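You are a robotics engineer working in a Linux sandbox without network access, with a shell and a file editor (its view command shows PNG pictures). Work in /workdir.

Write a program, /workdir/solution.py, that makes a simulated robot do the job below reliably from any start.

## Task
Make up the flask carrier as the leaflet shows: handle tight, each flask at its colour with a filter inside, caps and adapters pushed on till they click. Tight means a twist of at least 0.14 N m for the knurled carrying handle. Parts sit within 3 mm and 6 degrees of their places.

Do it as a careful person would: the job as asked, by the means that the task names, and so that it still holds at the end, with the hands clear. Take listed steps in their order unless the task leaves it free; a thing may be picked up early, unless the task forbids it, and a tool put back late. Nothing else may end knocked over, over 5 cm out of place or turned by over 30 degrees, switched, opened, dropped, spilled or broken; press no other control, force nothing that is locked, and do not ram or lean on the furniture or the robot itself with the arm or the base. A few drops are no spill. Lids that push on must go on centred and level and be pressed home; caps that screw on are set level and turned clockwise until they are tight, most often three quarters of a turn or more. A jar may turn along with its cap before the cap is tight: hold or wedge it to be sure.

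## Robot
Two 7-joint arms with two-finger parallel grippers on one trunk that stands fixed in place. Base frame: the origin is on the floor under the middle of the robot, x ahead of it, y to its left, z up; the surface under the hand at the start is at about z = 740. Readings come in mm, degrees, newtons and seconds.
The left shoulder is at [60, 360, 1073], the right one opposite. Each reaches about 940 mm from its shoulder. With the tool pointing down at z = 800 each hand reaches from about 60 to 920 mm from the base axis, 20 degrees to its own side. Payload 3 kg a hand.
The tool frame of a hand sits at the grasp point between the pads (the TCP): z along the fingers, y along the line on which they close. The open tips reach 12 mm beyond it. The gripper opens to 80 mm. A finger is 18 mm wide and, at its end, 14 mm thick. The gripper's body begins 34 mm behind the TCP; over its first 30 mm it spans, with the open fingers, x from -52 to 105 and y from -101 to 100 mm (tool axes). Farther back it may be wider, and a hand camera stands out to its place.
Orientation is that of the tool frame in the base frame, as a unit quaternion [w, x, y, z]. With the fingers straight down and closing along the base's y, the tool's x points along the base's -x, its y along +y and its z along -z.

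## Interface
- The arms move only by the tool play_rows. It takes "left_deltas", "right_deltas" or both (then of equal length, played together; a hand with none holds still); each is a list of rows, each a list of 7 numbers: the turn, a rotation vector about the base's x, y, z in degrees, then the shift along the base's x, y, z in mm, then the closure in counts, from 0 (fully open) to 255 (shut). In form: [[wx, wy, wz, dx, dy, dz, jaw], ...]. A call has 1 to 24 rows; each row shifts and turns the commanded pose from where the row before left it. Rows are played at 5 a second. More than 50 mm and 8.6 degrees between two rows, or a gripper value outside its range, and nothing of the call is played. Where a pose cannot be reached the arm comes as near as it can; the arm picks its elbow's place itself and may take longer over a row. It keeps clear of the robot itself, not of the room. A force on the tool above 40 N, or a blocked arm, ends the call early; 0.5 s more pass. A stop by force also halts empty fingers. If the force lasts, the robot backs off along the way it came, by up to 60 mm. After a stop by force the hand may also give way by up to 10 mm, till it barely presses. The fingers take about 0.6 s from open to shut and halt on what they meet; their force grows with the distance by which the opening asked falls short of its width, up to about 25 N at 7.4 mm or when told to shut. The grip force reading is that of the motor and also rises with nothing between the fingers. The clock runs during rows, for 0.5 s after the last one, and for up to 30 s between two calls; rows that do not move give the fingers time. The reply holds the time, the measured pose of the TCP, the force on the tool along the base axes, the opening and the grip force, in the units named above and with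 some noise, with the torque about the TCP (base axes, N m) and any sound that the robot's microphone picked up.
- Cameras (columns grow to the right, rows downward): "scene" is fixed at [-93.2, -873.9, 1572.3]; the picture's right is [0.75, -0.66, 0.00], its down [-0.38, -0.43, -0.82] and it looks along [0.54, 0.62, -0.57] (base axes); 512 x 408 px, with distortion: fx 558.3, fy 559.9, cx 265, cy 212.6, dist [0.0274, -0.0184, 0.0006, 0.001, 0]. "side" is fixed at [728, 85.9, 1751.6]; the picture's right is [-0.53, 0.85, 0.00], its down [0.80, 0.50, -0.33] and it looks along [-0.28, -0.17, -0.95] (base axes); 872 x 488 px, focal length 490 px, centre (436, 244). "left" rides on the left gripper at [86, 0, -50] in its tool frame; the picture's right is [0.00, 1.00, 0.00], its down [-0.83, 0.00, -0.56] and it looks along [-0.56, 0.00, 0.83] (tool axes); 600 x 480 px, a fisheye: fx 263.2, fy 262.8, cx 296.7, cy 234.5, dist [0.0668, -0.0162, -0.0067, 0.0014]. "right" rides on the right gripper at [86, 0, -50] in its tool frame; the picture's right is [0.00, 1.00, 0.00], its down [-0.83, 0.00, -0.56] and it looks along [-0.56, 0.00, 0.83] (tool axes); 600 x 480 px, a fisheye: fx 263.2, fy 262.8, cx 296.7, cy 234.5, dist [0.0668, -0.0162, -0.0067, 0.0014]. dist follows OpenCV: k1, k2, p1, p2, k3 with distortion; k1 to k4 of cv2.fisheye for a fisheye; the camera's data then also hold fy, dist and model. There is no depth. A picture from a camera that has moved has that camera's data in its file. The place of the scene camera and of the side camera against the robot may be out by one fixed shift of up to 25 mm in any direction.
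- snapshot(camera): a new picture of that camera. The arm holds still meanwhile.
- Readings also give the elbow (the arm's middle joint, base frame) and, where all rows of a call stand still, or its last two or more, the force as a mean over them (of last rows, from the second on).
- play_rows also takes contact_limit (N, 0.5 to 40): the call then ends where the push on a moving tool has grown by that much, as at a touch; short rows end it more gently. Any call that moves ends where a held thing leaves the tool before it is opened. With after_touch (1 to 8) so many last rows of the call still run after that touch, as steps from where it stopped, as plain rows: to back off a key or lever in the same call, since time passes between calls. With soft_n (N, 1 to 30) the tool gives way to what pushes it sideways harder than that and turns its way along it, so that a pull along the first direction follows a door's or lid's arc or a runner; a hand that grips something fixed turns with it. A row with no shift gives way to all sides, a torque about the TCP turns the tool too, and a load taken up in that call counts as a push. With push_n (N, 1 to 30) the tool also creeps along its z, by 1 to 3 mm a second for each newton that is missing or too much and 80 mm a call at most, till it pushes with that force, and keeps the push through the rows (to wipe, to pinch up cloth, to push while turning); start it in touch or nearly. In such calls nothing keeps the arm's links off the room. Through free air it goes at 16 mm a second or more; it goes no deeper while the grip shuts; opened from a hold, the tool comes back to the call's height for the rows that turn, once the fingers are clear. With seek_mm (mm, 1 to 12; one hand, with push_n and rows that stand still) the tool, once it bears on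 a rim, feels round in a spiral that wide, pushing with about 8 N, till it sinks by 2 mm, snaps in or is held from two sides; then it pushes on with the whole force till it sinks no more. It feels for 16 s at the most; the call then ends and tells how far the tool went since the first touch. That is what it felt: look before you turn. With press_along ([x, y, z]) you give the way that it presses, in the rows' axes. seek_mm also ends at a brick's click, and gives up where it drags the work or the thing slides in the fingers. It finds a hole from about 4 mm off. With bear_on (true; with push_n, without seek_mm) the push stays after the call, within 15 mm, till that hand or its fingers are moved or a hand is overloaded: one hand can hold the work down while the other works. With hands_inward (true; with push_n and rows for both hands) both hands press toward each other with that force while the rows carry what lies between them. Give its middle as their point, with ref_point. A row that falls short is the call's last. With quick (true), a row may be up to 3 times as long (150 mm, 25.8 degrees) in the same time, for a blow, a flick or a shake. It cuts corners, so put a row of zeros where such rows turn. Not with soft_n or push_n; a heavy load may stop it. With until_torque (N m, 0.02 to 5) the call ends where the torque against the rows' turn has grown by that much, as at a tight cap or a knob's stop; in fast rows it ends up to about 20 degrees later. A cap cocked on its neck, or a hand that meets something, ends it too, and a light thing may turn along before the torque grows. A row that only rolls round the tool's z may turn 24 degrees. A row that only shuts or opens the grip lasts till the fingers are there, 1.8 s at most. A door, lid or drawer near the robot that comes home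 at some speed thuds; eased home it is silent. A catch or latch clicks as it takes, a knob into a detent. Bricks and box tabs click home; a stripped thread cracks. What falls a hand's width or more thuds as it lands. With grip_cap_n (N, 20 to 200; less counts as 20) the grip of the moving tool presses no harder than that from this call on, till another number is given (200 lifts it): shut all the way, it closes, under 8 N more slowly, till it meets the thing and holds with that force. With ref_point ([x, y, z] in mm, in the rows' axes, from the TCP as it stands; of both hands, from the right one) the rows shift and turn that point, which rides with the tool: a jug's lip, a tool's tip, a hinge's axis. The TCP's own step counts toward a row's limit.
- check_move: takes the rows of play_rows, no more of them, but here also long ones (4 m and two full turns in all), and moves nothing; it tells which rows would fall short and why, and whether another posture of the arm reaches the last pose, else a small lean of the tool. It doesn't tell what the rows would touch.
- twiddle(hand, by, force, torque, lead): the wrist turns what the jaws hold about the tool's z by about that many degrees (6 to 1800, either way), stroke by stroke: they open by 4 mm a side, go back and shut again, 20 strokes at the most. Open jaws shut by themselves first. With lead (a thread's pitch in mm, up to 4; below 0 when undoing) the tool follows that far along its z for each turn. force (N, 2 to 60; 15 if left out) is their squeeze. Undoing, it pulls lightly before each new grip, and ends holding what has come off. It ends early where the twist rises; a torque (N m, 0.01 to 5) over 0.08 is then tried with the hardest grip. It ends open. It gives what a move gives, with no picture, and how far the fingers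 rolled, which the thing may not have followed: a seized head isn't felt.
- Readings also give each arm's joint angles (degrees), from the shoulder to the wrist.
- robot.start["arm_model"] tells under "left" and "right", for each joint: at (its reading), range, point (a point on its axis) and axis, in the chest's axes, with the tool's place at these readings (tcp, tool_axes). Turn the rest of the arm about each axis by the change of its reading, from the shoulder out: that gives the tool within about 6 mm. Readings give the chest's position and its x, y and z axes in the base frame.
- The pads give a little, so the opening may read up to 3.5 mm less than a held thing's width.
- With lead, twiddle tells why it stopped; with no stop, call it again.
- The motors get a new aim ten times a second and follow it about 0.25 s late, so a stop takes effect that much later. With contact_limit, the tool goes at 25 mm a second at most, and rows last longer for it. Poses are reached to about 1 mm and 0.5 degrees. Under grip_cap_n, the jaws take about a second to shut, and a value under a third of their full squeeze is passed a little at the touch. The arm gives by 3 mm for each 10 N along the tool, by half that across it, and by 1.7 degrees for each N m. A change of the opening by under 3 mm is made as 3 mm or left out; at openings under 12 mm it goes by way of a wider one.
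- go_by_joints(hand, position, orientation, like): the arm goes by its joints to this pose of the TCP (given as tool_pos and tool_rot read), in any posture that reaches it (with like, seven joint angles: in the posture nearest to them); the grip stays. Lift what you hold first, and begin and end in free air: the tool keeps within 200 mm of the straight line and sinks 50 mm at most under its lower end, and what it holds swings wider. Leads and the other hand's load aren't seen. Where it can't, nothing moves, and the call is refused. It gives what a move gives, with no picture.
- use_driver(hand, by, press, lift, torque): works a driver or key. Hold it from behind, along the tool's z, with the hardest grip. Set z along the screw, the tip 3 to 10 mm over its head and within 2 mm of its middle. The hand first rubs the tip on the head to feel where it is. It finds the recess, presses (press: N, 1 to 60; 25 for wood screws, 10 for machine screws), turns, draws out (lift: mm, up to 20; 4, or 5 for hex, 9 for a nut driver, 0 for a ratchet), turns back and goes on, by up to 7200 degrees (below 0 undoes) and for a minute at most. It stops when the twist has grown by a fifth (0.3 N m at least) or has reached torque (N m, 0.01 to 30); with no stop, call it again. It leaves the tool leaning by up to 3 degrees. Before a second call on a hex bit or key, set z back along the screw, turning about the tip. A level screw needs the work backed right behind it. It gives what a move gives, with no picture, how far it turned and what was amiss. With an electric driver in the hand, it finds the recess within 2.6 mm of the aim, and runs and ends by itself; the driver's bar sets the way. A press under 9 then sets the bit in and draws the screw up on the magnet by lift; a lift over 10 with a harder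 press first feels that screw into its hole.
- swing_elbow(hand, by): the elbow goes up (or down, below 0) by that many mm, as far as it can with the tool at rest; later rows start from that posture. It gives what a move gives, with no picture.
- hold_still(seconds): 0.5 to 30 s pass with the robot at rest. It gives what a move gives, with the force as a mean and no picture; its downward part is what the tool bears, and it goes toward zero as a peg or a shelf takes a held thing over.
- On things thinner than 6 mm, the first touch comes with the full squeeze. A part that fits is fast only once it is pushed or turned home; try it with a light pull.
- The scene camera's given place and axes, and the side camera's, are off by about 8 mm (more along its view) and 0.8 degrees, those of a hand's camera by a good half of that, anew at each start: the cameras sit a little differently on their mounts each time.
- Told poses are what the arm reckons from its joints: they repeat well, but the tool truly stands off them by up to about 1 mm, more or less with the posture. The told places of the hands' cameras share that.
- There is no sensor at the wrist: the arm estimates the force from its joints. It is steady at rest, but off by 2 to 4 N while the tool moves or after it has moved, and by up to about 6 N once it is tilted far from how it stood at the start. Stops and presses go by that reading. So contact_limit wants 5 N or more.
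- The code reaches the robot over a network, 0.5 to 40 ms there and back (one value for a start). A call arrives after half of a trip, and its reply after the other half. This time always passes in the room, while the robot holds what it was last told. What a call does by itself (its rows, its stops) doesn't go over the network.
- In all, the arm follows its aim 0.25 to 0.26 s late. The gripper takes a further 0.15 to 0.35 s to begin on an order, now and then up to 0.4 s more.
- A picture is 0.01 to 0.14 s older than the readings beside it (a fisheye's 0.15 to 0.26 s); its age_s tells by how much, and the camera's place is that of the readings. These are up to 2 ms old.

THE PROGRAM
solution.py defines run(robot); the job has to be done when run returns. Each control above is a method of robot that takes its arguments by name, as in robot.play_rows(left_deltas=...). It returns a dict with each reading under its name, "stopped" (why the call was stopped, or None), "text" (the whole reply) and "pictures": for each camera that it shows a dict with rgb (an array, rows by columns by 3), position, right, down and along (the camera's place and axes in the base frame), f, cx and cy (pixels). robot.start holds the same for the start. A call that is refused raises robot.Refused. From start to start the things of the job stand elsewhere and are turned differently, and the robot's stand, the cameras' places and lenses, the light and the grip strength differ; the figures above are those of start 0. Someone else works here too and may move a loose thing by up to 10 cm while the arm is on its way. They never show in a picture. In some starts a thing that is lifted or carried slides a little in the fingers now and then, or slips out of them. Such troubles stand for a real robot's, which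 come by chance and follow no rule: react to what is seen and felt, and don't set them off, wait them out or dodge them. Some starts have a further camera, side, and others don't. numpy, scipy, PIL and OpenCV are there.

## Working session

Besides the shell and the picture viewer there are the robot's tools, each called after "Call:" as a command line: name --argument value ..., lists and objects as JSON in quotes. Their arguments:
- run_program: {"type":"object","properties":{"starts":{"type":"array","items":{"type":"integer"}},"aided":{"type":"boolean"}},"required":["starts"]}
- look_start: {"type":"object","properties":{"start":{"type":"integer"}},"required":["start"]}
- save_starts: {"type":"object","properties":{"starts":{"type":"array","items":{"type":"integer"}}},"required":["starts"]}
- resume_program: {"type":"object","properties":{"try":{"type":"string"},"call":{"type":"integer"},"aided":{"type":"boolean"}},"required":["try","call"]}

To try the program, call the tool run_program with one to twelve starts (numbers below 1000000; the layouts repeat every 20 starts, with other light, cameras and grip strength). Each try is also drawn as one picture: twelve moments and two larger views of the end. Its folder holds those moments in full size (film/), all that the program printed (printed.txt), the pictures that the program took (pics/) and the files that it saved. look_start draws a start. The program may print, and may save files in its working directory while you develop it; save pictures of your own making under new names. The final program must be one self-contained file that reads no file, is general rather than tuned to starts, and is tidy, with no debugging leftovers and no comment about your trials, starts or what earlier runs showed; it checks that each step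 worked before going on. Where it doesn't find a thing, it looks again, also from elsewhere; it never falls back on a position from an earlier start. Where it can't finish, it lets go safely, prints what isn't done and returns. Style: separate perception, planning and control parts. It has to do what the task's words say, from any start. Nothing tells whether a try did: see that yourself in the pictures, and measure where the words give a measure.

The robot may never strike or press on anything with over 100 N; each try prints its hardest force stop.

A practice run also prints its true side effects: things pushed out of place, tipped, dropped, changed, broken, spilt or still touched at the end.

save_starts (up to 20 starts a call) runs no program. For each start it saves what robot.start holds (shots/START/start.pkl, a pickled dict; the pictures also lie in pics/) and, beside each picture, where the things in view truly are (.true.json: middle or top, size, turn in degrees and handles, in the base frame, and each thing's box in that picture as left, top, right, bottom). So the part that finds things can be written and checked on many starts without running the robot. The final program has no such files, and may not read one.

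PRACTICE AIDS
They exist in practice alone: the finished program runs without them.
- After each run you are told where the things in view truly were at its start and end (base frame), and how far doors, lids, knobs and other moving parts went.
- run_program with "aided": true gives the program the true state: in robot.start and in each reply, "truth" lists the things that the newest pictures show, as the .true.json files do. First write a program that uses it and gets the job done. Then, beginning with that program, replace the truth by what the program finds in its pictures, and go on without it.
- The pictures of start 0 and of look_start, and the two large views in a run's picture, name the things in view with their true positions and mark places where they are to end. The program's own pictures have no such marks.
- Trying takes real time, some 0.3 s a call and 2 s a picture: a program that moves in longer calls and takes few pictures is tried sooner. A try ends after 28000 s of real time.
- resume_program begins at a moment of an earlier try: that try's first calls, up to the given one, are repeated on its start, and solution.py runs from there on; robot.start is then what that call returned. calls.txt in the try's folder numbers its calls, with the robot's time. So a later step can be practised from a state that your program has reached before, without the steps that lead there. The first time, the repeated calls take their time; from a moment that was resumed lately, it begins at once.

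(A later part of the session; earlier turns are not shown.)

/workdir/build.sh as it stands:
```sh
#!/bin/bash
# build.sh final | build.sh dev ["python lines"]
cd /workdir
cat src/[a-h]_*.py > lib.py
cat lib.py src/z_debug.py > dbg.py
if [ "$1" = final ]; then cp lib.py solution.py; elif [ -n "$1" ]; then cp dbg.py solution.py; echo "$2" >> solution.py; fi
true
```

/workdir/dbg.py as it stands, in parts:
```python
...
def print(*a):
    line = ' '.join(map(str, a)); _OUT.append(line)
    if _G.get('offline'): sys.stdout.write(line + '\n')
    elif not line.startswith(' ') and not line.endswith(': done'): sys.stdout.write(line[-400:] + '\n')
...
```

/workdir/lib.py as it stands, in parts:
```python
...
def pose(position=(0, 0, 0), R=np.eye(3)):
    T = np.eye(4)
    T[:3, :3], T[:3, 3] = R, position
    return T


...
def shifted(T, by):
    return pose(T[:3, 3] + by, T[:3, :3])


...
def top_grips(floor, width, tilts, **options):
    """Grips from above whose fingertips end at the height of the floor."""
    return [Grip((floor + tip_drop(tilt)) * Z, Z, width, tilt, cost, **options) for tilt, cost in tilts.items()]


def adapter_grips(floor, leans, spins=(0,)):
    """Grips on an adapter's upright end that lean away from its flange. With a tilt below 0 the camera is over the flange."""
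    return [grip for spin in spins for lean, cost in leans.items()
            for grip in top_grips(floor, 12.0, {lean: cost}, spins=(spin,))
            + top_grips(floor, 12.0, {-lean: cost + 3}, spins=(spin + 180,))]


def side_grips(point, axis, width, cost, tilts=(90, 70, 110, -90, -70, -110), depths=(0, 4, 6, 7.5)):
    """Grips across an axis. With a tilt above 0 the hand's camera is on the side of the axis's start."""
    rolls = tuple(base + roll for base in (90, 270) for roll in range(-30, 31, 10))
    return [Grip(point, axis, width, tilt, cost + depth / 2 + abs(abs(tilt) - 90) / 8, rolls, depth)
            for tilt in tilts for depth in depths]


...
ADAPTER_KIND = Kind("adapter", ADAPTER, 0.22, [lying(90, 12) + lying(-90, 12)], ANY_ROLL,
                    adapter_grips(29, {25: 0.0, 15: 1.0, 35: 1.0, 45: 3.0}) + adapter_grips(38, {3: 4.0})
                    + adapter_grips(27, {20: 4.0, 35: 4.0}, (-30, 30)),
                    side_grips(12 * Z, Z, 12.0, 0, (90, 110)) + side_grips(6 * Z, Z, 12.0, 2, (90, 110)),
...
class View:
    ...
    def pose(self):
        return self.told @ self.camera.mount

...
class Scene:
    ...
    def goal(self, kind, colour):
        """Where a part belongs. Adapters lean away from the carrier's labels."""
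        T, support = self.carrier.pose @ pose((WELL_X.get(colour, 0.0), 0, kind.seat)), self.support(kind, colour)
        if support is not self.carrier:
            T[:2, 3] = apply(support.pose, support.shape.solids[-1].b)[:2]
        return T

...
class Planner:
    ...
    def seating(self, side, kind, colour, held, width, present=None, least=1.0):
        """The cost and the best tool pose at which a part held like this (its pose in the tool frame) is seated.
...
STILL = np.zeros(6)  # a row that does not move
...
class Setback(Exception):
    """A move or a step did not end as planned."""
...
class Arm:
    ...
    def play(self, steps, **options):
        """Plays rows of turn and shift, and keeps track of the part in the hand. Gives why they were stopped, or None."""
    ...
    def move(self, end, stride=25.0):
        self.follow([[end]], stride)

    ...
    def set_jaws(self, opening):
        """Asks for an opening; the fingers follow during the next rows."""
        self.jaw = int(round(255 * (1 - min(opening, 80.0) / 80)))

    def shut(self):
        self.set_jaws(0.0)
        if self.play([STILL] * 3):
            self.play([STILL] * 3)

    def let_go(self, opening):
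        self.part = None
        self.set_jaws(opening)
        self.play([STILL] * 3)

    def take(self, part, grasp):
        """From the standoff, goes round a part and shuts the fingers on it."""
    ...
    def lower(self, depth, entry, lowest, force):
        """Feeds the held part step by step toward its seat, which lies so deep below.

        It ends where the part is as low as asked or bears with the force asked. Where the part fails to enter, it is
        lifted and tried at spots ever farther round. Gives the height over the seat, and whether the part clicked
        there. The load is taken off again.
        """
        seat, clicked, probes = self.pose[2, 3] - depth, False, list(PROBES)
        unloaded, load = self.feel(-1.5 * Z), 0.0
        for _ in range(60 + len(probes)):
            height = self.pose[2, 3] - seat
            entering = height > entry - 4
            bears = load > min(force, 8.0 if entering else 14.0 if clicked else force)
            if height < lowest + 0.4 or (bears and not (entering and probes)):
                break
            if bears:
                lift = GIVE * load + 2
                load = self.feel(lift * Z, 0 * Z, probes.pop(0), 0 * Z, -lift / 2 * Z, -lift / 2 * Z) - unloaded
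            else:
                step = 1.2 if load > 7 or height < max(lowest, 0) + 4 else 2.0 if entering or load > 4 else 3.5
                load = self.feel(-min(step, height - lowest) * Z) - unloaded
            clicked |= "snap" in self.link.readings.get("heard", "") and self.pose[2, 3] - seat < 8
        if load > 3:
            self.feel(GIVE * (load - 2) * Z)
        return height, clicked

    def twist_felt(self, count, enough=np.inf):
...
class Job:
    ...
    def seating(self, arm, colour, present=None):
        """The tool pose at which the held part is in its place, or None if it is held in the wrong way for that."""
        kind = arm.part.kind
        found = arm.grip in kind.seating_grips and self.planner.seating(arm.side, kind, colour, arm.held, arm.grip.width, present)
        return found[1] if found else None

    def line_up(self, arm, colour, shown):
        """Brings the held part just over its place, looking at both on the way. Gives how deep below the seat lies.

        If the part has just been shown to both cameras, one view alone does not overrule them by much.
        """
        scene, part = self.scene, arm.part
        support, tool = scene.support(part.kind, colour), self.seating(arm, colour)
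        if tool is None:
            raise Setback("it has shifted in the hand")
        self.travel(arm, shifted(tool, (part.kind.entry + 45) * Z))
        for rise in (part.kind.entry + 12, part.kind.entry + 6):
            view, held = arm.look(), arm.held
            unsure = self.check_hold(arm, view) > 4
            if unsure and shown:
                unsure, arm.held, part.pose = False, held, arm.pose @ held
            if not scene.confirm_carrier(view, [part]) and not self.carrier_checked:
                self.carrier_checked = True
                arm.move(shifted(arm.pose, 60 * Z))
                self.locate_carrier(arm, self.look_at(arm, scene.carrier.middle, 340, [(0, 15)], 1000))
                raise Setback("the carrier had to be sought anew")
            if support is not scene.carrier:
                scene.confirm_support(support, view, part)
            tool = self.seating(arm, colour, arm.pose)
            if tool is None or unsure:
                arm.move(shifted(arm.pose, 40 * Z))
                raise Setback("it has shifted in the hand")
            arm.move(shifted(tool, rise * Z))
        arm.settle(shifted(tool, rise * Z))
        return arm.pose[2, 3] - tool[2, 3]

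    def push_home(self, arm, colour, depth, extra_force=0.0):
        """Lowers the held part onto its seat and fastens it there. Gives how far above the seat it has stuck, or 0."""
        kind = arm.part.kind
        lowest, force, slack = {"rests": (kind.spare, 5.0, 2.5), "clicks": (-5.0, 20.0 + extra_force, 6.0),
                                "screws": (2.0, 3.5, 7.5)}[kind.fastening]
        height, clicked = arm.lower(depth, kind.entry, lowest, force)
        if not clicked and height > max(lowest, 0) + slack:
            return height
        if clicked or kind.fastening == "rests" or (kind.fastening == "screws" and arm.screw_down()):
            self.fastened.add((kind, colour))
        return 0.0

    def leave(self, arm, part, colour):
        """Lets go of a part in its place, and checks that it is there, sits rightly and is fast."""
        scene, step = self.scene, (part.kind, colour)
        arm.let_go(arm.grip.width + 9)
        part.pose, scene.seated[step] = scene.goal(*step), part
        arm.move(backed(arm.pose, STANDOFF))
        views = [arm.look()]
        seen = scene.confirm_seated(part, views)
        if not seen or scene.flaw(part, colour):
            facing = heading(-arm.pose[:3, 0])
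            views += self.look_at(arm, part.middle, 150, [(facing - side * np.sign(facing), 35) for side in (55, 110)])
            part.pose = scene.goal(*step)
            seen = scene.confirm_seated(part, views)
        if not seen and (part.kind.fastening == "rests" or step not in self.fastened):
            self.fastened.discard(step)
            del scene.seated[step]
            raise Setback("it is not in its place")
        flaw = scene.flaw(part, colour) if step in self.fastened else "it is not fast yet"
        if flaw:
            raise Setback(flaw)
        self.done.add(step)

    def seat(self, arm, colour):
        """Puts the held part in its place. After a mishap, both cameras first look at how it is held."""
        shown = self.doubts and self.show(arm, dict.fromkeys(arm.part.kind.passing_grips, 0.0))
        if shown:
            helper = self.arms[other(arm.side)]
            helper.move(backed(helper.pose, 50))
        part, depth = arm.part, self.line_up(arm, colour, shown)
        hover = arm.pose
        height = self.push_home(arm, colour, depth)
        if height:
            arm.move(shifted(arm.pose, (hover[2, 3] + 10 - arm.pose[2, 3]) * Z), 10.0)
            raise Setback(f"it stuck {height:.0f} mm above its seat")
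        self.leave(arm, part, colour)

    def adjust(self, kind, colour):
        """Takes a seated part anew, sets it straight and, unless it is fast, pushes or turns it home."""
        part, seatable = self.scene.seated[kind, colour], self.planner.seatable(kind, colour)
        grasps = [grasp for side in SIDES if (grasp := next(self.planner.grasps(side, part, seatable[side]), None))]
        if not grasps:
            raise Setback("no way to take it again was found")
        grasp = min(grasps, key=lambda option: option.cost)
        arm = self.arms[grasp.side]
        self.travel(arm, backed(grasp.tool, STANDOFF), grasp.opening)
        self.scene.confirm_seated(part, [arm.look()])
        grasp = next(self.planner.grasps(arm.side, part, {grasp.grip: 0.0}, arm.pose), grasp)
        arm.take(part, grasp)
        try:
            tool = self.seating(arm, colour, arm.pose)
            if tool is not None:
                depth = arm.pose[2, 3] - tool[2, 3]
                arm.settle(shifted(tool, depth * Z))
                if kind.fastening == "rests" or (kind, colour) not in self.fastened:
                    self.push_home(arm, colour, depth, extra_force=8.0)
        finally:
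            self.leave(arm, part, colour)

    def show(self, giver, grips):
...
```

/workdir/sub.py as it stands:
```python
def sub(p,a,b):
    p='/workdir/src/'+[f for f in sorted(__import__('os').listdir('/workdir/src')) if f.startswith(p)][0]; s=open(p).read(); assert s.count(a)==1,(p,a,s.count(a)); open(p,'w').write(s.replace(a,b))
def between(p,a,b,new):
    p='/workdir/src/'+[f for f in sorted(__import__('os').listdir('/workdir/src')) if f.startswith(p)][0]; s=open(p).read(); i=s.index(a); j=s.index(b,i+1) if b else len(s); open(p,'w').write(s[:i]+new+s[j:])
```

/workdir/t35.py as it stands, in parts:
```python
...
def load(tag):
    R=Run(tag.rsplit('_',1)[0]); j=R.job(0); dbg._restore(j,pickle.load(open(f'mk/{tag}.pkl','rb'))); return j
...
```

```bash
cd /workdir && cat > t40.py <<'E'
import pickle,numpy as np,sys
def dump(run,a,b,h):
    L=pickle.load(open(f'runs/{run}/log.pkl','rb')); base=L['base']; L=L['log']
    for i in range(a-1,b):
        n,k,r=L[i-base]
        if isinstance(r,dict) and h+'_tool_pos' in r:
            rows=k.get(h+'_deltas'); print(i+1,n,rows and (len(rows),np.round(np.sum(rows,axis=0)[3:6],1).tolist()),{x:y for x,y in k.items() if 'deltas' not in x},r[h+'_tool_pos'],r[h+'_wrist_force'],r[h+'_gripper_width'],r.get('heard') or '',(r['stopped'] or '')[:60])
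if __name__=='__main__': dump(sys.argv[1],int(sys.argv[2]),int(sys.argv[3]),sys.argv[4])
E
python3 t40.py 023_start68 790 796 right; python3 t40.py 023_start59 819 825 right;  python3 t40.py 023_start59 722 729 right; python3 t40.py 023_start57 1051 1059 right; python3 t40.py 023_start68 423 427 left; grep -v "carrier True\|in hand\|support" runs/023_start68/debug.txt | sed -n '/state 20/,$p' | cut -c1-170 | head -50
```

```text
790 play_rows (5, [0.8, 0.2, -46.2]) {} [789.6, -141.6, 783.9] [0.6, 1.2, -0.5] 0.0  
791 play_rows (4, [-0.5, -0.3, -13.4]) {'contact_limit': 8.0} [789.0, -141.6, 770.7] [0.8, 1.1, -0.1] 0.0  
792 play_rows (4, [0.0, 0.0, -9.0]) {'contact_limit': 8.0} [789.7, -141.1, 771.1] [0.8, 1.2, -0.6] 0.0  stopped in row 3 (right hand): the force on the tool changed
793 play_rows (8, [24.0, -24.0, 0.0]) {'push_n': 8.0, 'press_along': [0, 0, -1], 'contact_limit': 18.0} [812.9, -165.9, 760.1] [-0.3, 1.0, -2.1] 0.0  
794 play_rows (8, [8.0, -24.0, 0.0]) {'push_n': 8.0, 'press_along': [0, 0, -1], 'contact_limit': 18.0} [815.0, -167.4, 752.1] [-0.5, 0.9, -1.2] 0.0  stopped in row 4 (right hand): the force on the tool changed
795 play_rows (4, [0.0, 0.0, 8.0]) {} [814.7, -167.0, 759.4] [-0.4, 0.8, -1.6] 0.0  
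796 play_rows (5, [0.0, 0.0, 60.0]) {} [814.8, -166.5, 820.0] [0.0, 0.8, -1.9] 0.0  
819 play_rows (5, [0.4, 0.2, -46.0]) {} [719.9, -171.2, 785.4] [-0.7, -0.5, -0.2] 0.0  
820 play_rows (4, [-0.2, -0.8, -14.1]) {'contact_limit': 8.0} [719.5, -172.2, 771.4] [-0.6, -0.3, -0.5] 0.0  
821 play_rows (4, [0.0, 0.0, -9.0]) {'contact_limit': 8.0} [720.0, -171.6, 770.8] [-1.3, 0.0, -1.1] 0.0  stopped in row 3 (right hand): the force on the tool changed
822 play_rows (8, [-8.0, 24.0, 0.0]) {'push_n': 8.0, 'press_along': [0, 0, -1], 'contact_limit': 18.0} [712.1, -148.6, 761.6] [-0.7, -0.8, -1.3] 0.0  
823 play_rows (8, [-24.0, 16.0, 0.0]) {'push_n': 8.0, 'press_along': [0, 0, -1], 'contact_limit': 18.0} [708.1, -144.6, 752.6] [-1.8, 0.5, -0.1] 0.0  stopped in row 5 (right hand): the force on the tool changed
824 play_rows (4, [0.0, 0.0, 8.0]) {} [707.6, -144.5, 761.1] [-2.0, 0.2, -2.0] 0.0  
825 play_rows (5, [-0.4, 0.1, 60.0]) {} [706.7, -145.1, 820.5] [-1.7, 1.3, -1.3] 0.0  
722 play_rows (4, [-0.8, 0.3, -45.0]) {} [685.9, -331.2, 780.0] [-2.3, 0.9, 0.2] 0.0  
723 play_rows (4, [0.3, 0.2, -14.2]) {'contact_limit': 8.0} [686.1, -331.0, 765.9] [-2.0, -0.2, 0.4] 0.0  
724 play_rows (4, [0.0, 0.0, -9.0]) {'contact_limit': 8.0} [686.8, -330.4, 765.2] [-1.9, -0.2, 0.1] 0.0  stopped in row 3 (right hand): the force on the tool changed
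725 play_rows (8, [0.0, -24.0, 0.0]) {'push_n': 8.0, 'press_along': [0, 0, -1], 'contact_limit': 18.0} [687.3, -353.3, 765.2] [-3.6, 6.3, 9.1] 0.0  
726 play_rows (6, [0.0, -16.0, 0.0]) {'push_n': 8.0, 'press_along': [0, 0, -1], 'contact_limit': 18.0} [687.5, -369.4, 765.5] [-4.0, 6.6, 8.5] 0.0  
727 play_rows (4, [0.0, 0.0, 8.0]) {} [686.0, -371.0, 768.7] [-1.5, 2.3, -2.2] 0.0  
728 play_rows (3, [1.5, 1.6, 4.8]) {} [687.5, -369.3, 773.7] [-1.5, 1.4, -2.1] 0.0  
729 play_rows (5, [-0.4, -0.0, 60.0]) {} [687.1, -369.3, 834.2] [-1.7, 0.5, -2.6] 0.0  
1051 play_rows (5, [0.3, 11.0, -44.6]) {} [660.6, -118.2, 780.7] [-0.4, -1.4, -0.4] 0.0  
1052 play_rows (4, [-0.1, 3.4, -13.6]) {'contact_limit': 8.0} [660.7, -115.1, 767.6] [-1.5, -1.3, 2.1] 0.0  
1053 play_rows (4, [0.0, 0.0, -9.0]) {'contact_limit': 8.0} [660.5, -115.2, 767.7] [-1.8, -0.3, 0.8] 0.0  stopped in row 3 (right hand): the force on the tool changed
1054 play_rows (8, [-24.0, 0.0, 0.0]) {'push_n': 8.0, 'press_along': [0, 0, -1], 'contact_limit': 18.0} [637.9, -115.0, 767.0] [0.6, 1.3, 5.7] 0.0  
1055 play_rows (8, [-24.0, 0.0, 0.0]) {'push_n': 8.0, 'press_along': [0, 0, -1], 'contact_limit': 18.0} [614.7, -115.9, 767.3] [2.9, -0.4, 6.7] 0.0  
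1056 play_rows (8, [-24.0, 8.0, 0.0]) {'push_n': 8.0, 'press_along': [0, 0, -1], 'contact_limit': 18.0} [590.2, -107.1, 766.1] [-1.2, -1.0, 8.8] 0.0  
1057 play_rows (8, [-24.0, 16.0, 0.0]) {'push_n': 8.0, 'press_along': [0, 0, -1], 'contact_limit': 18.0} [564.2, -91.5, 754.3] [-0.4, -0.2, 0.3] 0.0  
1058 play_rows (4, [0.0, 0.0, 8.0]) {} [564.4, -91.6, 762.0] [-1.8, -1.2, 0.4] 0.0  
1059 play_rows (5, [0.1, -15.5, 58.0]) {} [564.6, -107.2, 820.5] [-2.1, 0.6, -1.1] 0.0  
423 play_rows (6, [-0.5, -0.1, -28.6]) {'contact_limit': 8.0} [548.0, 234.9, 785.4] [0.0, -1.0, 1.6] 40.9  
424 play_rows (2, [0.3, -0.3, 0.1]) {} [548.1, 235.0, 785.5] [0.0, -0.9, 1.0] 40.9  
425 play_rows (3, [0.0, 0.0, 0.0]) {} [548.1, 235.3, 786.3] [-0.7, -0.4, 3.2] 16.5  stopped in row 1 (left hand): the force on the tool passed i
426 play_rows (3, [0.0, 0.0, 0.0]) {} [548.1, 235.3, 786.5] [-1.3, -0.2, 3.8] 16.5  
427 play_rows (7, [0.0, 0.0, 54.0]) {} [547.9, 235.0, 839.4] [-1.7, -0.6, 0.1] 16.5  
   #796 t1168 == state 20: adapter at green
   #799 t1171    NEW POS angled steel adapter [ 807. -172.  749.] yaw -18.0 tilt 92
   #802 t1175 discover adapter 1/1 11s
   #802 t1175 choose 13.1s right tilt 15 pt [ 0. 16. 63.] depth 0.0 open 1.0 yaw 30 lean 15 cost 40.8
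   #808 t1194 confirm True q 0.40 at [ 807.8 -170.9  748.3] tilt 89.9 | err [ 0.8  1.1 -0.7] true tilt 92
   #812 t1202 [play_rows] stopped=stopped in row 3 (right hand): the force on the tool changed by as much as was asked; the commanded pose now lies on the row's line, as 
   #815 t1208 [play_rows] stopped=stopped in row 8 (right hand): the force on the tool changed by as much as was asked; the commanded pose now lies on the row's line, as 
   #817 t1211 slid [ 25. -68.  -0.] of [  24. -136.    0.]
   #817 t1211 == state 21: adapter at green
   #820 t1214    NEW POS angled steel adapter [ 821. -246.  749.] yaw 51.0 tilt 92
   #823 t1218 discover adapter 1/1 12s
   #823 t1218 choose 14.2s right tilt 15 pt [ 0.  1. 46.] depth 0.0 open 1.0 yaw 10 lean 15 cost 39.4
   #829 t1236 confirm True q 0.43 at [ 822.8 -245.4  748. ] tilt 90.1 | err [ 1.8  0.6 -1. ] true tilt 92
   #833 t1245 [play_rows] stopped=stopped in row 4 (right hand): the force on the tool changed by as much as was asked; the commanded pose now lies on the row's line, as 
   #841 t1258 slid [  -6. -102.    0.] of [  -8. -104.    0.]
   #841 t1258 == state 22: adapter at green
   #844 t1262    NEW POS angled steel adapter [ 814. -348.  749.] yaw 49.0 tilt 92
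   #847 t1266 discover adapter 1/1 11s
   #847 t1266 choose 12.9s right tilt 15 pt [ 0.  1. 46.] depth 0.0 open 1.0 yaw 10 lean 15 cost 38.4
   #853 t1283 confirm True q 0.42 at [ 813.8 -347.4  750.1] tilt 92.6 | err [-0.2  0.6  1.1] true tilt 92
   #856 t1287 confirm True q 0.39 at [ 814.5 -347.9  748.1] tilt 90.1 | err [ 0.5  0.1 -0.9] true tilt 92
   #864 t1298 took w 11.2 F 41.0 right tilt 90 pt [ 0.  0. 12.] depth 7.5 open 30.0 yaw -32 lean 0 cost 33.3
   #866 t1300 held q 0.31 moved [-0.1  0.   0. ] at [ 814.9 -348.2  802.3] tilt 90.2 | err [-0.1 -0.2 -0.7] true tilt 91
   #866 t1300 show None
   #866 t1300 hand_over False 0.0s
   #871 t1309 set_down True 0.4s at [574.4 -57.4 748. ] tilt 90.0
   #871 t1309 == state 23: adapter at green
   #871 t1309 choose 0.3s left tilt 90 pt [ 0.  0. 12.] depth 7.5 open 30.0 yaw 45 lean 0 cost 17.5
   #877 t1319    NEW POS angled steel adapter [575. -58. 749.] yaw 126.0 tilt 92
   #880 t1321 confirm True q 0.44 at [575.7 -56.9 748. ] tilt 89.9 | err [ 0.7  1.1 -1. ] true tilt 92
   #888 t1331 took w 11.2 F 41.1 left tilt 90 pt [ 0.  0. 12.] depth 7.5 open 30.0 yaw 46 lean 0 cost 16.5
   #890 t1333 held q 0.28 moved [-0.  0.  0.] at [575.5 -56.9 802.2] tilt 89.8 | err [ 0.5  0.1 -0.8] true tilt 92
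   #898 t1349 held q 0.45 moved [ 0.  -0.   0.1] at [ 583.5   13.6 1016.3] tilt 48.9 | err [-0.5 -0.4  0.3] true tilt 50
   #901 t1350 held q 0.46 moved [ 0.1 -0.1 -0. ] at [ 583.5   13.7 1016.3] tilt 49.0 | err [-0.5 -0.3  0.3] true tilt 50
   #901 t1350 show right tilt 25 pt [ 0.  0. 44.] depth 0.0 open 26.0 yaw 146 lean 47 cost 5.8
   #909 t1360 took w 11.7 F 41.0 right tilt 25 pt [ 0.  0. 44.] depth 0.0 open 26.0 yaw 146 lean 47 cost 5.8
   #913 t1363 held q 0.39 moved [ 0.  -1.   0.1] at [ 584.    14.3 1016.9] tilt 49.3 | err [-1.   0.3 -0.1] true tilt 50
   #914 t1365 hand_over True 1.2s
   #914 t1365 == state 24: adapter at green
   #919 t1374 held q 0.47 moved [ 0.  -0.6  0. ] at [749.4 -48.8 975. ] tilt 0.2 | err [ 0.4  0.2 -0. ] true tilt 1
   #921 t1375 held q 0.47 moved [-0.  -0.2  0.1] at [748.3 -49.6 942.2] tilt 0.1 | err [0.3 0.4 0.2] true tilt 1
   #941 t1398 [play_rows] stopped=None heard=snap
   #945 t1402 lower 1.0 True 934.9:-1 932.8:-1 930.4:-0 928.5:0 926.6:0 925.0:0 923.2:3 922.5:5 918.5:2 916.8:6 916.5:7 916.4:9 916.0:10 915.3:12 914.8:13 911.1:11* 911.1
   #949 t1407    NEW POS angled steel adapter [747. -49. 911.] yaw -40.0 tilt 1
   #949 t1407 seated adapter True q 0.58 dz 0.6 yaw 1.5 true 0.6 at [747.1 -48.8 910.6] tilt 0.2 | err [ 0.1  0.2 -0.4] true tilt 1
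The carrier is made up.
   #951 t1411 end cpu 172
```

```bash
cd /workdir && for k in "support cap" "flask q"; do echo $k; grep -h "support" runs/0[12]*/debug.txt | grep "$k" | sed 's/.* q \([0-9.]*\) .*/\1/' | sort -n | awk '{a[NR]=$1} END{for(i=1;i<=25;i++) printf "%s ",a[i]; print " ... med", a[int(NR/2)], "n", NR}'; done; cat sub.py
```

```text
support cap
0.01 0.01 0.01 0.01 0.01 0.02 0.02 0.02 0.02 0.04 0.04 0.04 0.04 0.21 0.22 0.26 0.30 0.31 0.31 0.32 0.34 0.35 0.36 0.37 0.37  ... med 0.45 n 123
flask q
0.00 0.00 0.00 0.04 0.05 0.09 0.14 0.14 0.14 0.15 0.15 0.16 0.17 0.19 0.22 0.27 0.29 0.30 0.30 0.31 0.31 0.31 0.31 0.31 0.32  ... med 0.49 n 197
def sub(p,a,b):
    p='/workdir/src/'+[f for f in sorted(__import__('os').listdir('/workdir/src')) if f.startswith(p)][0]; s=open(p).read(); assert s.count(a)==1,(p,a,s.count(a)); open(p,'w').write(s.replace(a,b))
def between(p,a,b,new):
    p='/workdir/src/'+[f for f in sorted(__import__('os').listdir('/workdir/src')) if f.startswith(p)][0]; s=open(p).read(); i=s.index(a); j=s.index(b,i+1) if b else len(s); open(p,'w').write(s[:i]+new+s[j:])
```

```bash
cd /workdir && cp -r src src_bak_1500 && cat > e2.py <<'E'
from sub import *
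between('b_','def adapter_grips(','def side_grips(','''def adapter_grips(floor, leans):
    """Grips on an adapter's upright end that lean away from its flange. With a tilt below 0 the camera is over the flange."""
    return [grip for lean, cost in leans.items()
            for grip in top_grips(floor, 12.0, {lean: cost}, spins=(0,)) + top_grips(floor, 12.0, {-lean: cost + 3}, spins=(180,))]


''')
sub('b_',''' + adapter_grips(38, {3: 4.0})
                    + adapter_grips(27, {20: 4.0, 35: 4.0}, (-30, 30)),''',''' + adapter_grips(38, {3: 4.0}),''')
sub('f_','''    def let_go(self, opening):''','''    def ease_grip(self):
        """Lets a soft part that has gone oval between the pads spring back."""
        if self.part.kind.soft and self.opening < 0.8 * self.grip.width:
            self.set_jaws(0.9 * self.grip.width)
            self.play([STILL] * 3)

    def let_go(self, opening):''')
sub('f_','''Gives the height over the seat, and whether the part clicked
        there. The load is taken off again.''','''Gives the height over the seat, whether the part clicked
        there, and the load, which is then taken off again.''')
sub('f_','return height, clicked\n','return height, clicked, load\n')
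sub('g_','''            arm.move(shifted(tool, rise * Z))
''','''            arm.move(shifted(tool, rise * Z))
            arm.ease_grip()
''')
sub('g_','''Gives how far above the seat it has stuck, or 0."""''','''Gives at what height over the seat it has failed, or 0."""''')
sub('g_','''        height, clicked = arm.lower(depth, kind.entry, lowest, force)
        if not clicked and height > max(lowest, 0) + slack:
''','''        height, clicked, load = arm.lower(depth, kind.entry, lowest, force)
        if not clicked and (height > max(lowest, 0) + slack or (height < -4 and load < 4)):
''')
sub('g_','''    def leave(self, arm, part, colour):
        """Lets go of a part in its place, and checks that it is there, sits rightly and is fast."""
        scene, step = self.scene, (part.kind, colour)
        arm.let_go(arm.grip.width + 9)
        part.pose, scene.seated[step] = scene.goal(*step), part
''','''    def leave(self, arm, part, colour, height=0.0):
        """Lets go of a part at some height over its seat, and checks that it is there, sits rightly and is fast."""
        scene, step = self.scene, (part.kind, colour)
        arm.let_go(arm.grip.width + 9)
        expected = part.pose = shifted(scene.goal(*step), height * Z)
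        scene.seated[step] = part
''')
sub('g_','''            part.pose = scene.goal(*step)
            seen''','''            part.pose = expected
            seen''')
sub('g_','''        """Puts the held part in its place. After a mishap, both cameras first look at how it is held."""''','''        """Puts the held part in its place. After a mishap, both cameras first look at how it is held.

        A push fit that sticks part way in is left there, to be taken anew: lifting it would pull out the flask.
        """''')
sub('g_','''        if height:
            arm.move(shifted(arm.pose, (hover[2, 3] + 10 - arm.pose[2, 3]) * Z), 10.0)
            raise Setback(f"it stuck {height:.0f} mm above its seat")
        self.leave(arm, part, colour)
''','''        if height and not (part.kind.fastening == "clicks" and 0 < height < part.kind.entry - 5):
            arm.move(shifted(arm.pose, (hover[2, 3] + 10 - arm.pose[2, 3]) * Z), 10.0)
            raise Setback(f"it stuck {height:.0f} mm above its seat" if height > 0 else "it met nothing")
        self.leave(arm, part, colour, height)
''')
sub('g_','''        arm.take(part, grasp)
        try:
            tool = self.seating(arm, colour, arm.pose)
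''','''        arm.take(part, grasp)
        height = 0.0
        try:
            tool = self.seating(arm, colour, arm.pose)
''')
sub('g_','''                    self.push_home(arm, colour, depth, extra_force=8.0)
        finally:
            self.leave(arm, part, colour)
''','''                    height = max(0.0, self.push_home(arm, colour, depth, extra_force=8.0))
        finally:
            self.leave(arm, part, colour, height)
''')
sub('g_','''        kind = arm.part.kind
        if self.doubts > 2:
''','''        kind = arm.part.kind
        if self.doubts:
            arm.shut()
        if self.doubts > 2:
''')
E
python3 e2.py && grep -n "lower\|hold_still" mock.py | head; ./build.sh dev "pass" && (OMP_NUM_THREADS=1 timeout 550 python3 mock.py 13:17 -1 > m0.txt 2>&1 & OMP_NUM_THREADS=1 timeout 550 python3 mock.py 13:17 -1 023_start57 023_start58 023_start59 023_start68 > m1.txt 2>&1; wait; grep "==\|!!!\|: " m0.txt m1.txt | cut -c1-200)
```

```text
60:    def hold_still(s,**k): return s.reply()
78:def _lower(a,depth,entry,lowest,force):
80:Arm.lower=_lower
m0.txt:multiprocessing.pool.RemoteTraceback: 
m0.txt:ValueError: not enough values to unpack (expected 3, got 2)
m0.txt:    for s in p.imap_unordered(one,[(n,first,last,int(sd)) for sd in sys.argv[2].split(',') for n in sys.argv[3:] or ALL]): print(s,flush=True)
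m0.txt:ValueError: not enough values to unpack (expected 3, got 2)
m1.txt:multiprocessing.pool.RemoteTraceback: 
m1.txt:ValueError: not enough values to unpack (expected 3, got 2)
m1.txt:    for s in p.imap_unordered(one,[(n,first,last,int(sd)) for sd in sys.argv[2].split(',') for n in sys.argv[3:] or ALL]): print(s,flush=True)
m1.txt:ValueError: not enough values to unpack (expected 3, got 2)
```

```bash
cd /workdir && sed -n 76,125p mock.py
```

```text
Scene.confirm_carrier=Scene.confirm_support=lambda *a:True
Arm.look=lambda a:None
def _lower(a,depth,entry,lowest,force):
    W.quiet=True; a.move(shifted(a.pose,-depth*Z)); W.quiet=False; W.fixed.add(W.hold[a.side][0]); return 0.,True
Arm.lower=_lower
def _screw(a): a.part=None; return True
Arm.screw_down=_screw
def _slide(a,tool,steps):
    th=min(W.sc.loose,key=lambda t:np.linalg.norm(t.skin-tool[:3,3],axis=1).min()); way=np.sum(steps,axis=0); a.move(backed(tool,STANDOFF))
    for ang in (W.rng.normal(0,15),0):
        T=toppled(th.shape,pose(tool[:3,3]+way,turn(Z,ang))@pose(-tool[:3,3])@th.pose,W.sc.surface)
        if all(o.holds(apply(T,th.shape.skin)+Z).sum()<3 for o in W.sc.things(th)): break
    th.pose=T; W.T[a.side]=shifted(backed(tool,STANDOFF),way); a.link.readings=W.reply(); W.t+=15; W.say('slid',way,'to',th.middle.round()); return way
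Arm.slide=_slide
dbg._wrap(Arm,'take',lambda a,r,dt,p,g:W.say('took',p.middle.round(),g.side,g.grip.tilt,g.grip.point.round(),f'cost {g.cost:.0f}'),lambda a,p,g:setattr(W,'expect',g.grip.width))
dbg._wrap(Job,'set_down',lambda j,r,dt,*a,**k:r and W.say('set down',j.scene.loose[-1].middle.round()))
def _print(*a):
    W.say('>>',*a); W.n+=1
    if 'no way to take' in a[0] or W.n>7:
        raise Stop(a[0])
class Stop(Exception): pass
dbg.print=_print
def _slow(cls,name):
    dbg._wrap(cls,name,lambda s,r,dt,*a,**k:dt>25 and W.say('SLOW',name,round(dt)))
_slow(Planner,'plan')
def _before(j,k,c):
    pickle.dump(dbg._state(j),open(f'mk/{W.tag}.pkl','wb'))
    if time.process_time()-W.t0>400: raise Stop('cpu')
dbg._wrap(Job,'choose',before=_before)
def scatter(sc,kind,rng,p=0.8):
    for th in sc.loose_of(kind):
        if rng.random()>p: continue
        for _ in range(200):
            R=turn(Z,rng.uniform(0,360))@(turn(Y,rng.choice([90,-90]))@turn(Z,rng.choice([0,0,0,0,0,0,90,-90])) if kind in(ADAPTER_KIND,HANDLE_KIND) or rng.random()<LIE else np.eye(3))
            c=th.middle[:2]+rng.uniform(-90,90,2); T=resting_on(th.shape,R,np.array([*c,TABLE_Z+40])); T=toppled(th.shape,T,sc.surface); t=Thing(th.shape,T,kind)
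            if sc.overhang(t.skin)<35 and cKDTree(t.skin).query(np.vstack([o.skin for o in sc.things(th) if o.kind or o is sc.leaflet]))[0].min()>3 and sc.carrier.holds(t.skin).sum()<2 and (kind is ADAPTER_KIND or t.tilt<25 or t.tilt>80) and t.skin[:,2].min()<750:
                th.pose,th.in_hole=T,False; break
LIE=0
def one(args):
    global W
    name,first,last,seed=args; R=Run(name); Scene.discover=_real; j=advance(R,first); Scene.discover=_discover; sc=j.scene; out=[]; t0=time.process_time()
    j.done=set(sc.seated); j.fastened=set(j.done)
    if seed>=0:
        rng=np.random.default_rng([seed,int(name[-2:].strip('t'))])
        for kind in dict(STEPS[first:last]): scatter(sc,kind,rng)
    W=World(R,j,out); W.tag=f'{name}_{seed}'; W.t0=t0; j.link.robot=W; j.link.readings=W.reply(); ok='OK'
    try:
        for step in STEPS[first:last]:
            n=len(out); j.do_step(*step); W.warned.clear()
            if all('took' in o for o in out[n:]) and len(out)-n<=2: del out[n:]
```

```bash
cd /workdir && sed -i 's/return 0.,True$/return 0.,True,14./' mock.py && (OMP_NUM_THREADS=1 timeout 400 python3 mock.py 13:17 -1 > m0.txt 2>&1 ; OMP_NUM_THREADS=1 timeout 150 python3 mock.py 13:17 -1 023_start57 023_start58 023_start59 023_start68 > m1.txt 2>&1; grep "==\|!!!\|: " m0.txt m1.txt | cut -c1-200; cat m1.txt)
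```

```text
m0.txt:== 022_start42 seed -1: OK t 240 cpu 37
m0.txt:== 017_start1 seed -1: OK t 288 cpu 55
m0.txt:== 019_start43 seed -1: OK t 170 cpu 20
m0.txt:== 018_start45 seed -1: OK t 184 cpu 13
m0.txt:== 019_start44 seed -1: OK t 162 cpu 17
m0.txt:== 017_start6 seed -1: OK t 180 cpu 23
m0.txt:  t62 !!! adapter hits fixture 28 [ 583. -264.  759.]
m0.txt:== 017_start7 seed -1: OK t 187 cpu 35
m0.txt:== 022_start48 seed -1: OK t 177 cpu 27
m0.txt:== 019_start49 seed -1: OK t 187 cpu 24
m0.txt:== 019_start50 seed -1: OK t 170 cpu 19
m0.txt:== 019_start51 seed -1: OK t 303 cpu 44
m0.txt:== 019_start52 seed -1: OK t 134 cpu 18
m0.txt:== 019_start54 seed -1: OK t 187 cpu 28
m0.txt:== 019_start53 seed -1: OK t 179 cpu 47
m0.txt:  t128 !!! reach left -3.5227710658867175 [ 481. -281. 1080.]
m0.txt:== 019_start55 seed -1: OK t 189 cpu 20
m0.txt:== 019_start56 seed -1: OK t 207 cpu 34
m0.txt:== 018_start40 seed -1: OK t 209 cpu 35
m1.txt:== 023_start58 seed -1: OK t 171 cpu 20
m1.txt:== 023_start57 seed -1: OK t 174 cpu 34
m1.txt:== 023_start68 seed -1: OK t 177 cpu 32
m1.txt:== 023_start59 seed -1: OK t 221 cpu 54
m1.txt:  t31 !!! reach right -4.425554027838839 [ 556. -352. 1080.]
== 023_start58 seed -1: OK t 171 cpu 20
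 adapter at green
  t102 took [ 630. -212.  789.] right 70 [ 0. 13. 60.] cost 36
  t120 took [ 576.  -16. 1010.] left 90 [ 0.  0. 12.] cost 1
  t141 took [ 556.   -5. 1006.] right 3 [ 0.  0. 50.] cost 10
== 023_start57 seed -1: OK t 174 cpu 34
 adapter at green
  t117 slid [-112.   24.    0.] to [ 560. -102.  748.]
  t137 took [ 560. -102.  748.] right 90 [ 0.  0. 12.] cost 19
  t154 took [ 588.   -6. 1007.] left 25 [ 0.  0. 44.] cost 3
== 023_start68 seed -1: OK t 177 cpu 32
 adapter at green
  t87 slid [  48. -208.    0.] to [ 826. -363.  748.]
  t106 took [ 826. -363.  748.] right 90 [ 0.  0. 12.] cost 33
  t116 set down [574. -58. 748.]
  t131 took [574. -58. 748.] left 90 [ 0.  0. 12.] cost 17
  t154 took [ 584.   14. 1016.] right 25 [ 0.  0. 44.] cost 6
== 023_start59 seed -1: OK t 221 cpu 54
 adapter at blue
  t31 !!! reach right -4.425554027838839 [ 556. -352. 1080.]
  t40 took [ 635. -296.  789.] right -15 [ 0.  0. 43.] cost 8
 adapter at yellow
  t79 slid [  0. -40.   0.] to [ 694. -386.  748.]
  t98 took [ 694. -386.  748.] right 90 [ 0.  0. 12.] cost 17
  t114 took [ 547.   -6. 1007.] left 25 [ 0.  0. 44.] cost 4
 adapter at green
  t159 slid [-144.   56.    0.] to [ 577. -133.  748.]
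  t181 took [ 577. -133.  748.] right 90 [ 0.  0. 12.] cost 17
  t199 took [ 547.   -6. 1007.] left 25 [ 0.  0. 44.] cost 4
```

```bash
cd /workdir && grep -B8 -A12 "hits fixture" m0.txt; sed -n 20,58p mock.py
```

```text
 adapter at green
  t82 took [ 666. -305.  749.] right 90 [ 0. 13. 60.] cost 29
  t95 set down [512. 123. 748.]
  t117 took [512. 123. 748.] left 90 [ 0.  0. 12.] cost 19
  t140 took [ 489.   14. 1022.] right 25 [ 0.  0. 44.] cost 6
== 017_start6 seed -1: OK t 180 cpu 23
 adapter at yellow
  t62 took [ 549. -278.  749.] right 90 [ 0.  0. 12.] cost 19
  t62 !!! adapter hits fixture 28 [ 583. -264.  759.]
  t82 took [ 485.   -8. 1015.] left 15 [ 0.  0. 43.] cost 9
 adapter at green
  t116 took [ 654. -456.  748.] right 90 [ 0. 23. 70.] cost 33
  t126 set down [ 583. -198.  748.]
  t143 took [ 583. -198.  748.] right 90 [0. 0. 6.] cost 19
  t160 took [ 516.   -6. 1016.] left 25 [ 0.  0. 44.] cost 3
== 017_start7 seed -1: OK t 187 cpu 35
 adapter at green
  t86 slid [ 8. 72.  0.] to [691. -82. 748.]
  t113 took [691. -82. 748.] right -90 [ 0.  0. 28.] cost 31
  t126 set down [ 465. -202.  754.]
  t145 took [ 465. -202.  754.] left 90 [ 0.  0. 12.] cost 17
        m=s.job.arms[h].reach.margin(T)
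        if m<-3: s.warn(f'reach {h}',m,T[:3,3].round())
        if s.quiet: return
        for th in s.sc.things(mine):
            if np.linalg.norm(th.middle-T[:3,3])>th.shape.reach+200: continue
            nm=th.kind.name if th.kind else 'fixture'
            g=gap(hand_boxes(s.w[h]),T,th.skin,False)
            if g<-2.0: s.warn(f'hand {h} hits {nm}',round(g,1),T[:3,3].round())
            if mine and (th.kind or th is not s.sc.tray or not mine.in_hole) and th.holds(mine.skin+Z).sum()>3: s.warn(f'{mine.kind.name} hits {nm}',th.holds(mine.skin+Z).sum(),T[:3,3].round())
        g=gap(hand_boxes(s.w[h]),T,hand_skin(s.T[other(h)],s.w[other(h)]))
        if g<-1: s.warn(f'hand {h} hits other hand or bench',g)
        if mine and mine.middle[0]<s.sc.bench()[0,0]-30 : s.warn('near edge',mine.middle.round())
    def jaw(s,h,c):
        w=80*(1-c/255); T=s.T[h]
        if s.hold[h] and w>s.w[h]+1:
            th=s.hold[h][0]; s.hold[h]=None
            if not(s.hold[other(h)]) and th not in s.fixed: th.pose=toppled(th.shape,th.pose,s.sc.surface)
        if not s.hold[h] and c==255 and s.w[h]>1.5:
            for th in s.sc.loose:
                P=apply(inverse(T),th.skin); P=P[(abs(P[:,0])<9)&(abs(P[:,2]-2)<10)&(abs(P[:,1])<s.w[h]/2+1)]
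                if len(P): s.hold[h]=(th,inverse(T)@th.pose); s.w[h]=min(np.ptp(P[:,1]),s.w[h]); s.w[h]=s.expect if abs(s.expect-s.w[h])<8 else s.w[h]; break
        if not s.hold[h]: s.w[h]=w
    def play_rows(s,**k):
        for h in SIDES:
            for row in k.get(h+'_deltas',()):
                assert np.linalg.norm(row[3:6])<=50 and np.linalg.norm(row[:3])<=8.6,row
                s.jaw(h,row[6]); s.t+=.2
                for _ in range(3):
                    s.T[h]=pose(s.T[h][:3,3]+np.array(row[3:6])/3,turn(row[:3],1/3)@s.T[h][:3,:3])
                    if s.hold[h]: s.hold[h][0].pose=s.T[h]@s.hold[h][1]
                    if any(row[:6]): s.check(h)
                if s.hold[h] and s.hold[h][0].middle[2]>900: s.hold[h][0].in_hole=False
        s.t+=.5; return s.reply()
    def check_move(s,**k):
        for h in SIDES:
            T=s.T[h]; assert len(k.get(h+'_deltas',()))<=24
            for row in k.get(h+'_deltas',()):
                T=pose(T[:3,3]+row[3:6],turn(row[:3],1)@T[:3,:3])
                if s.job.arms[h].reach.margin(T)<-3: return dict(text=f'{h} hand would fall short')
```

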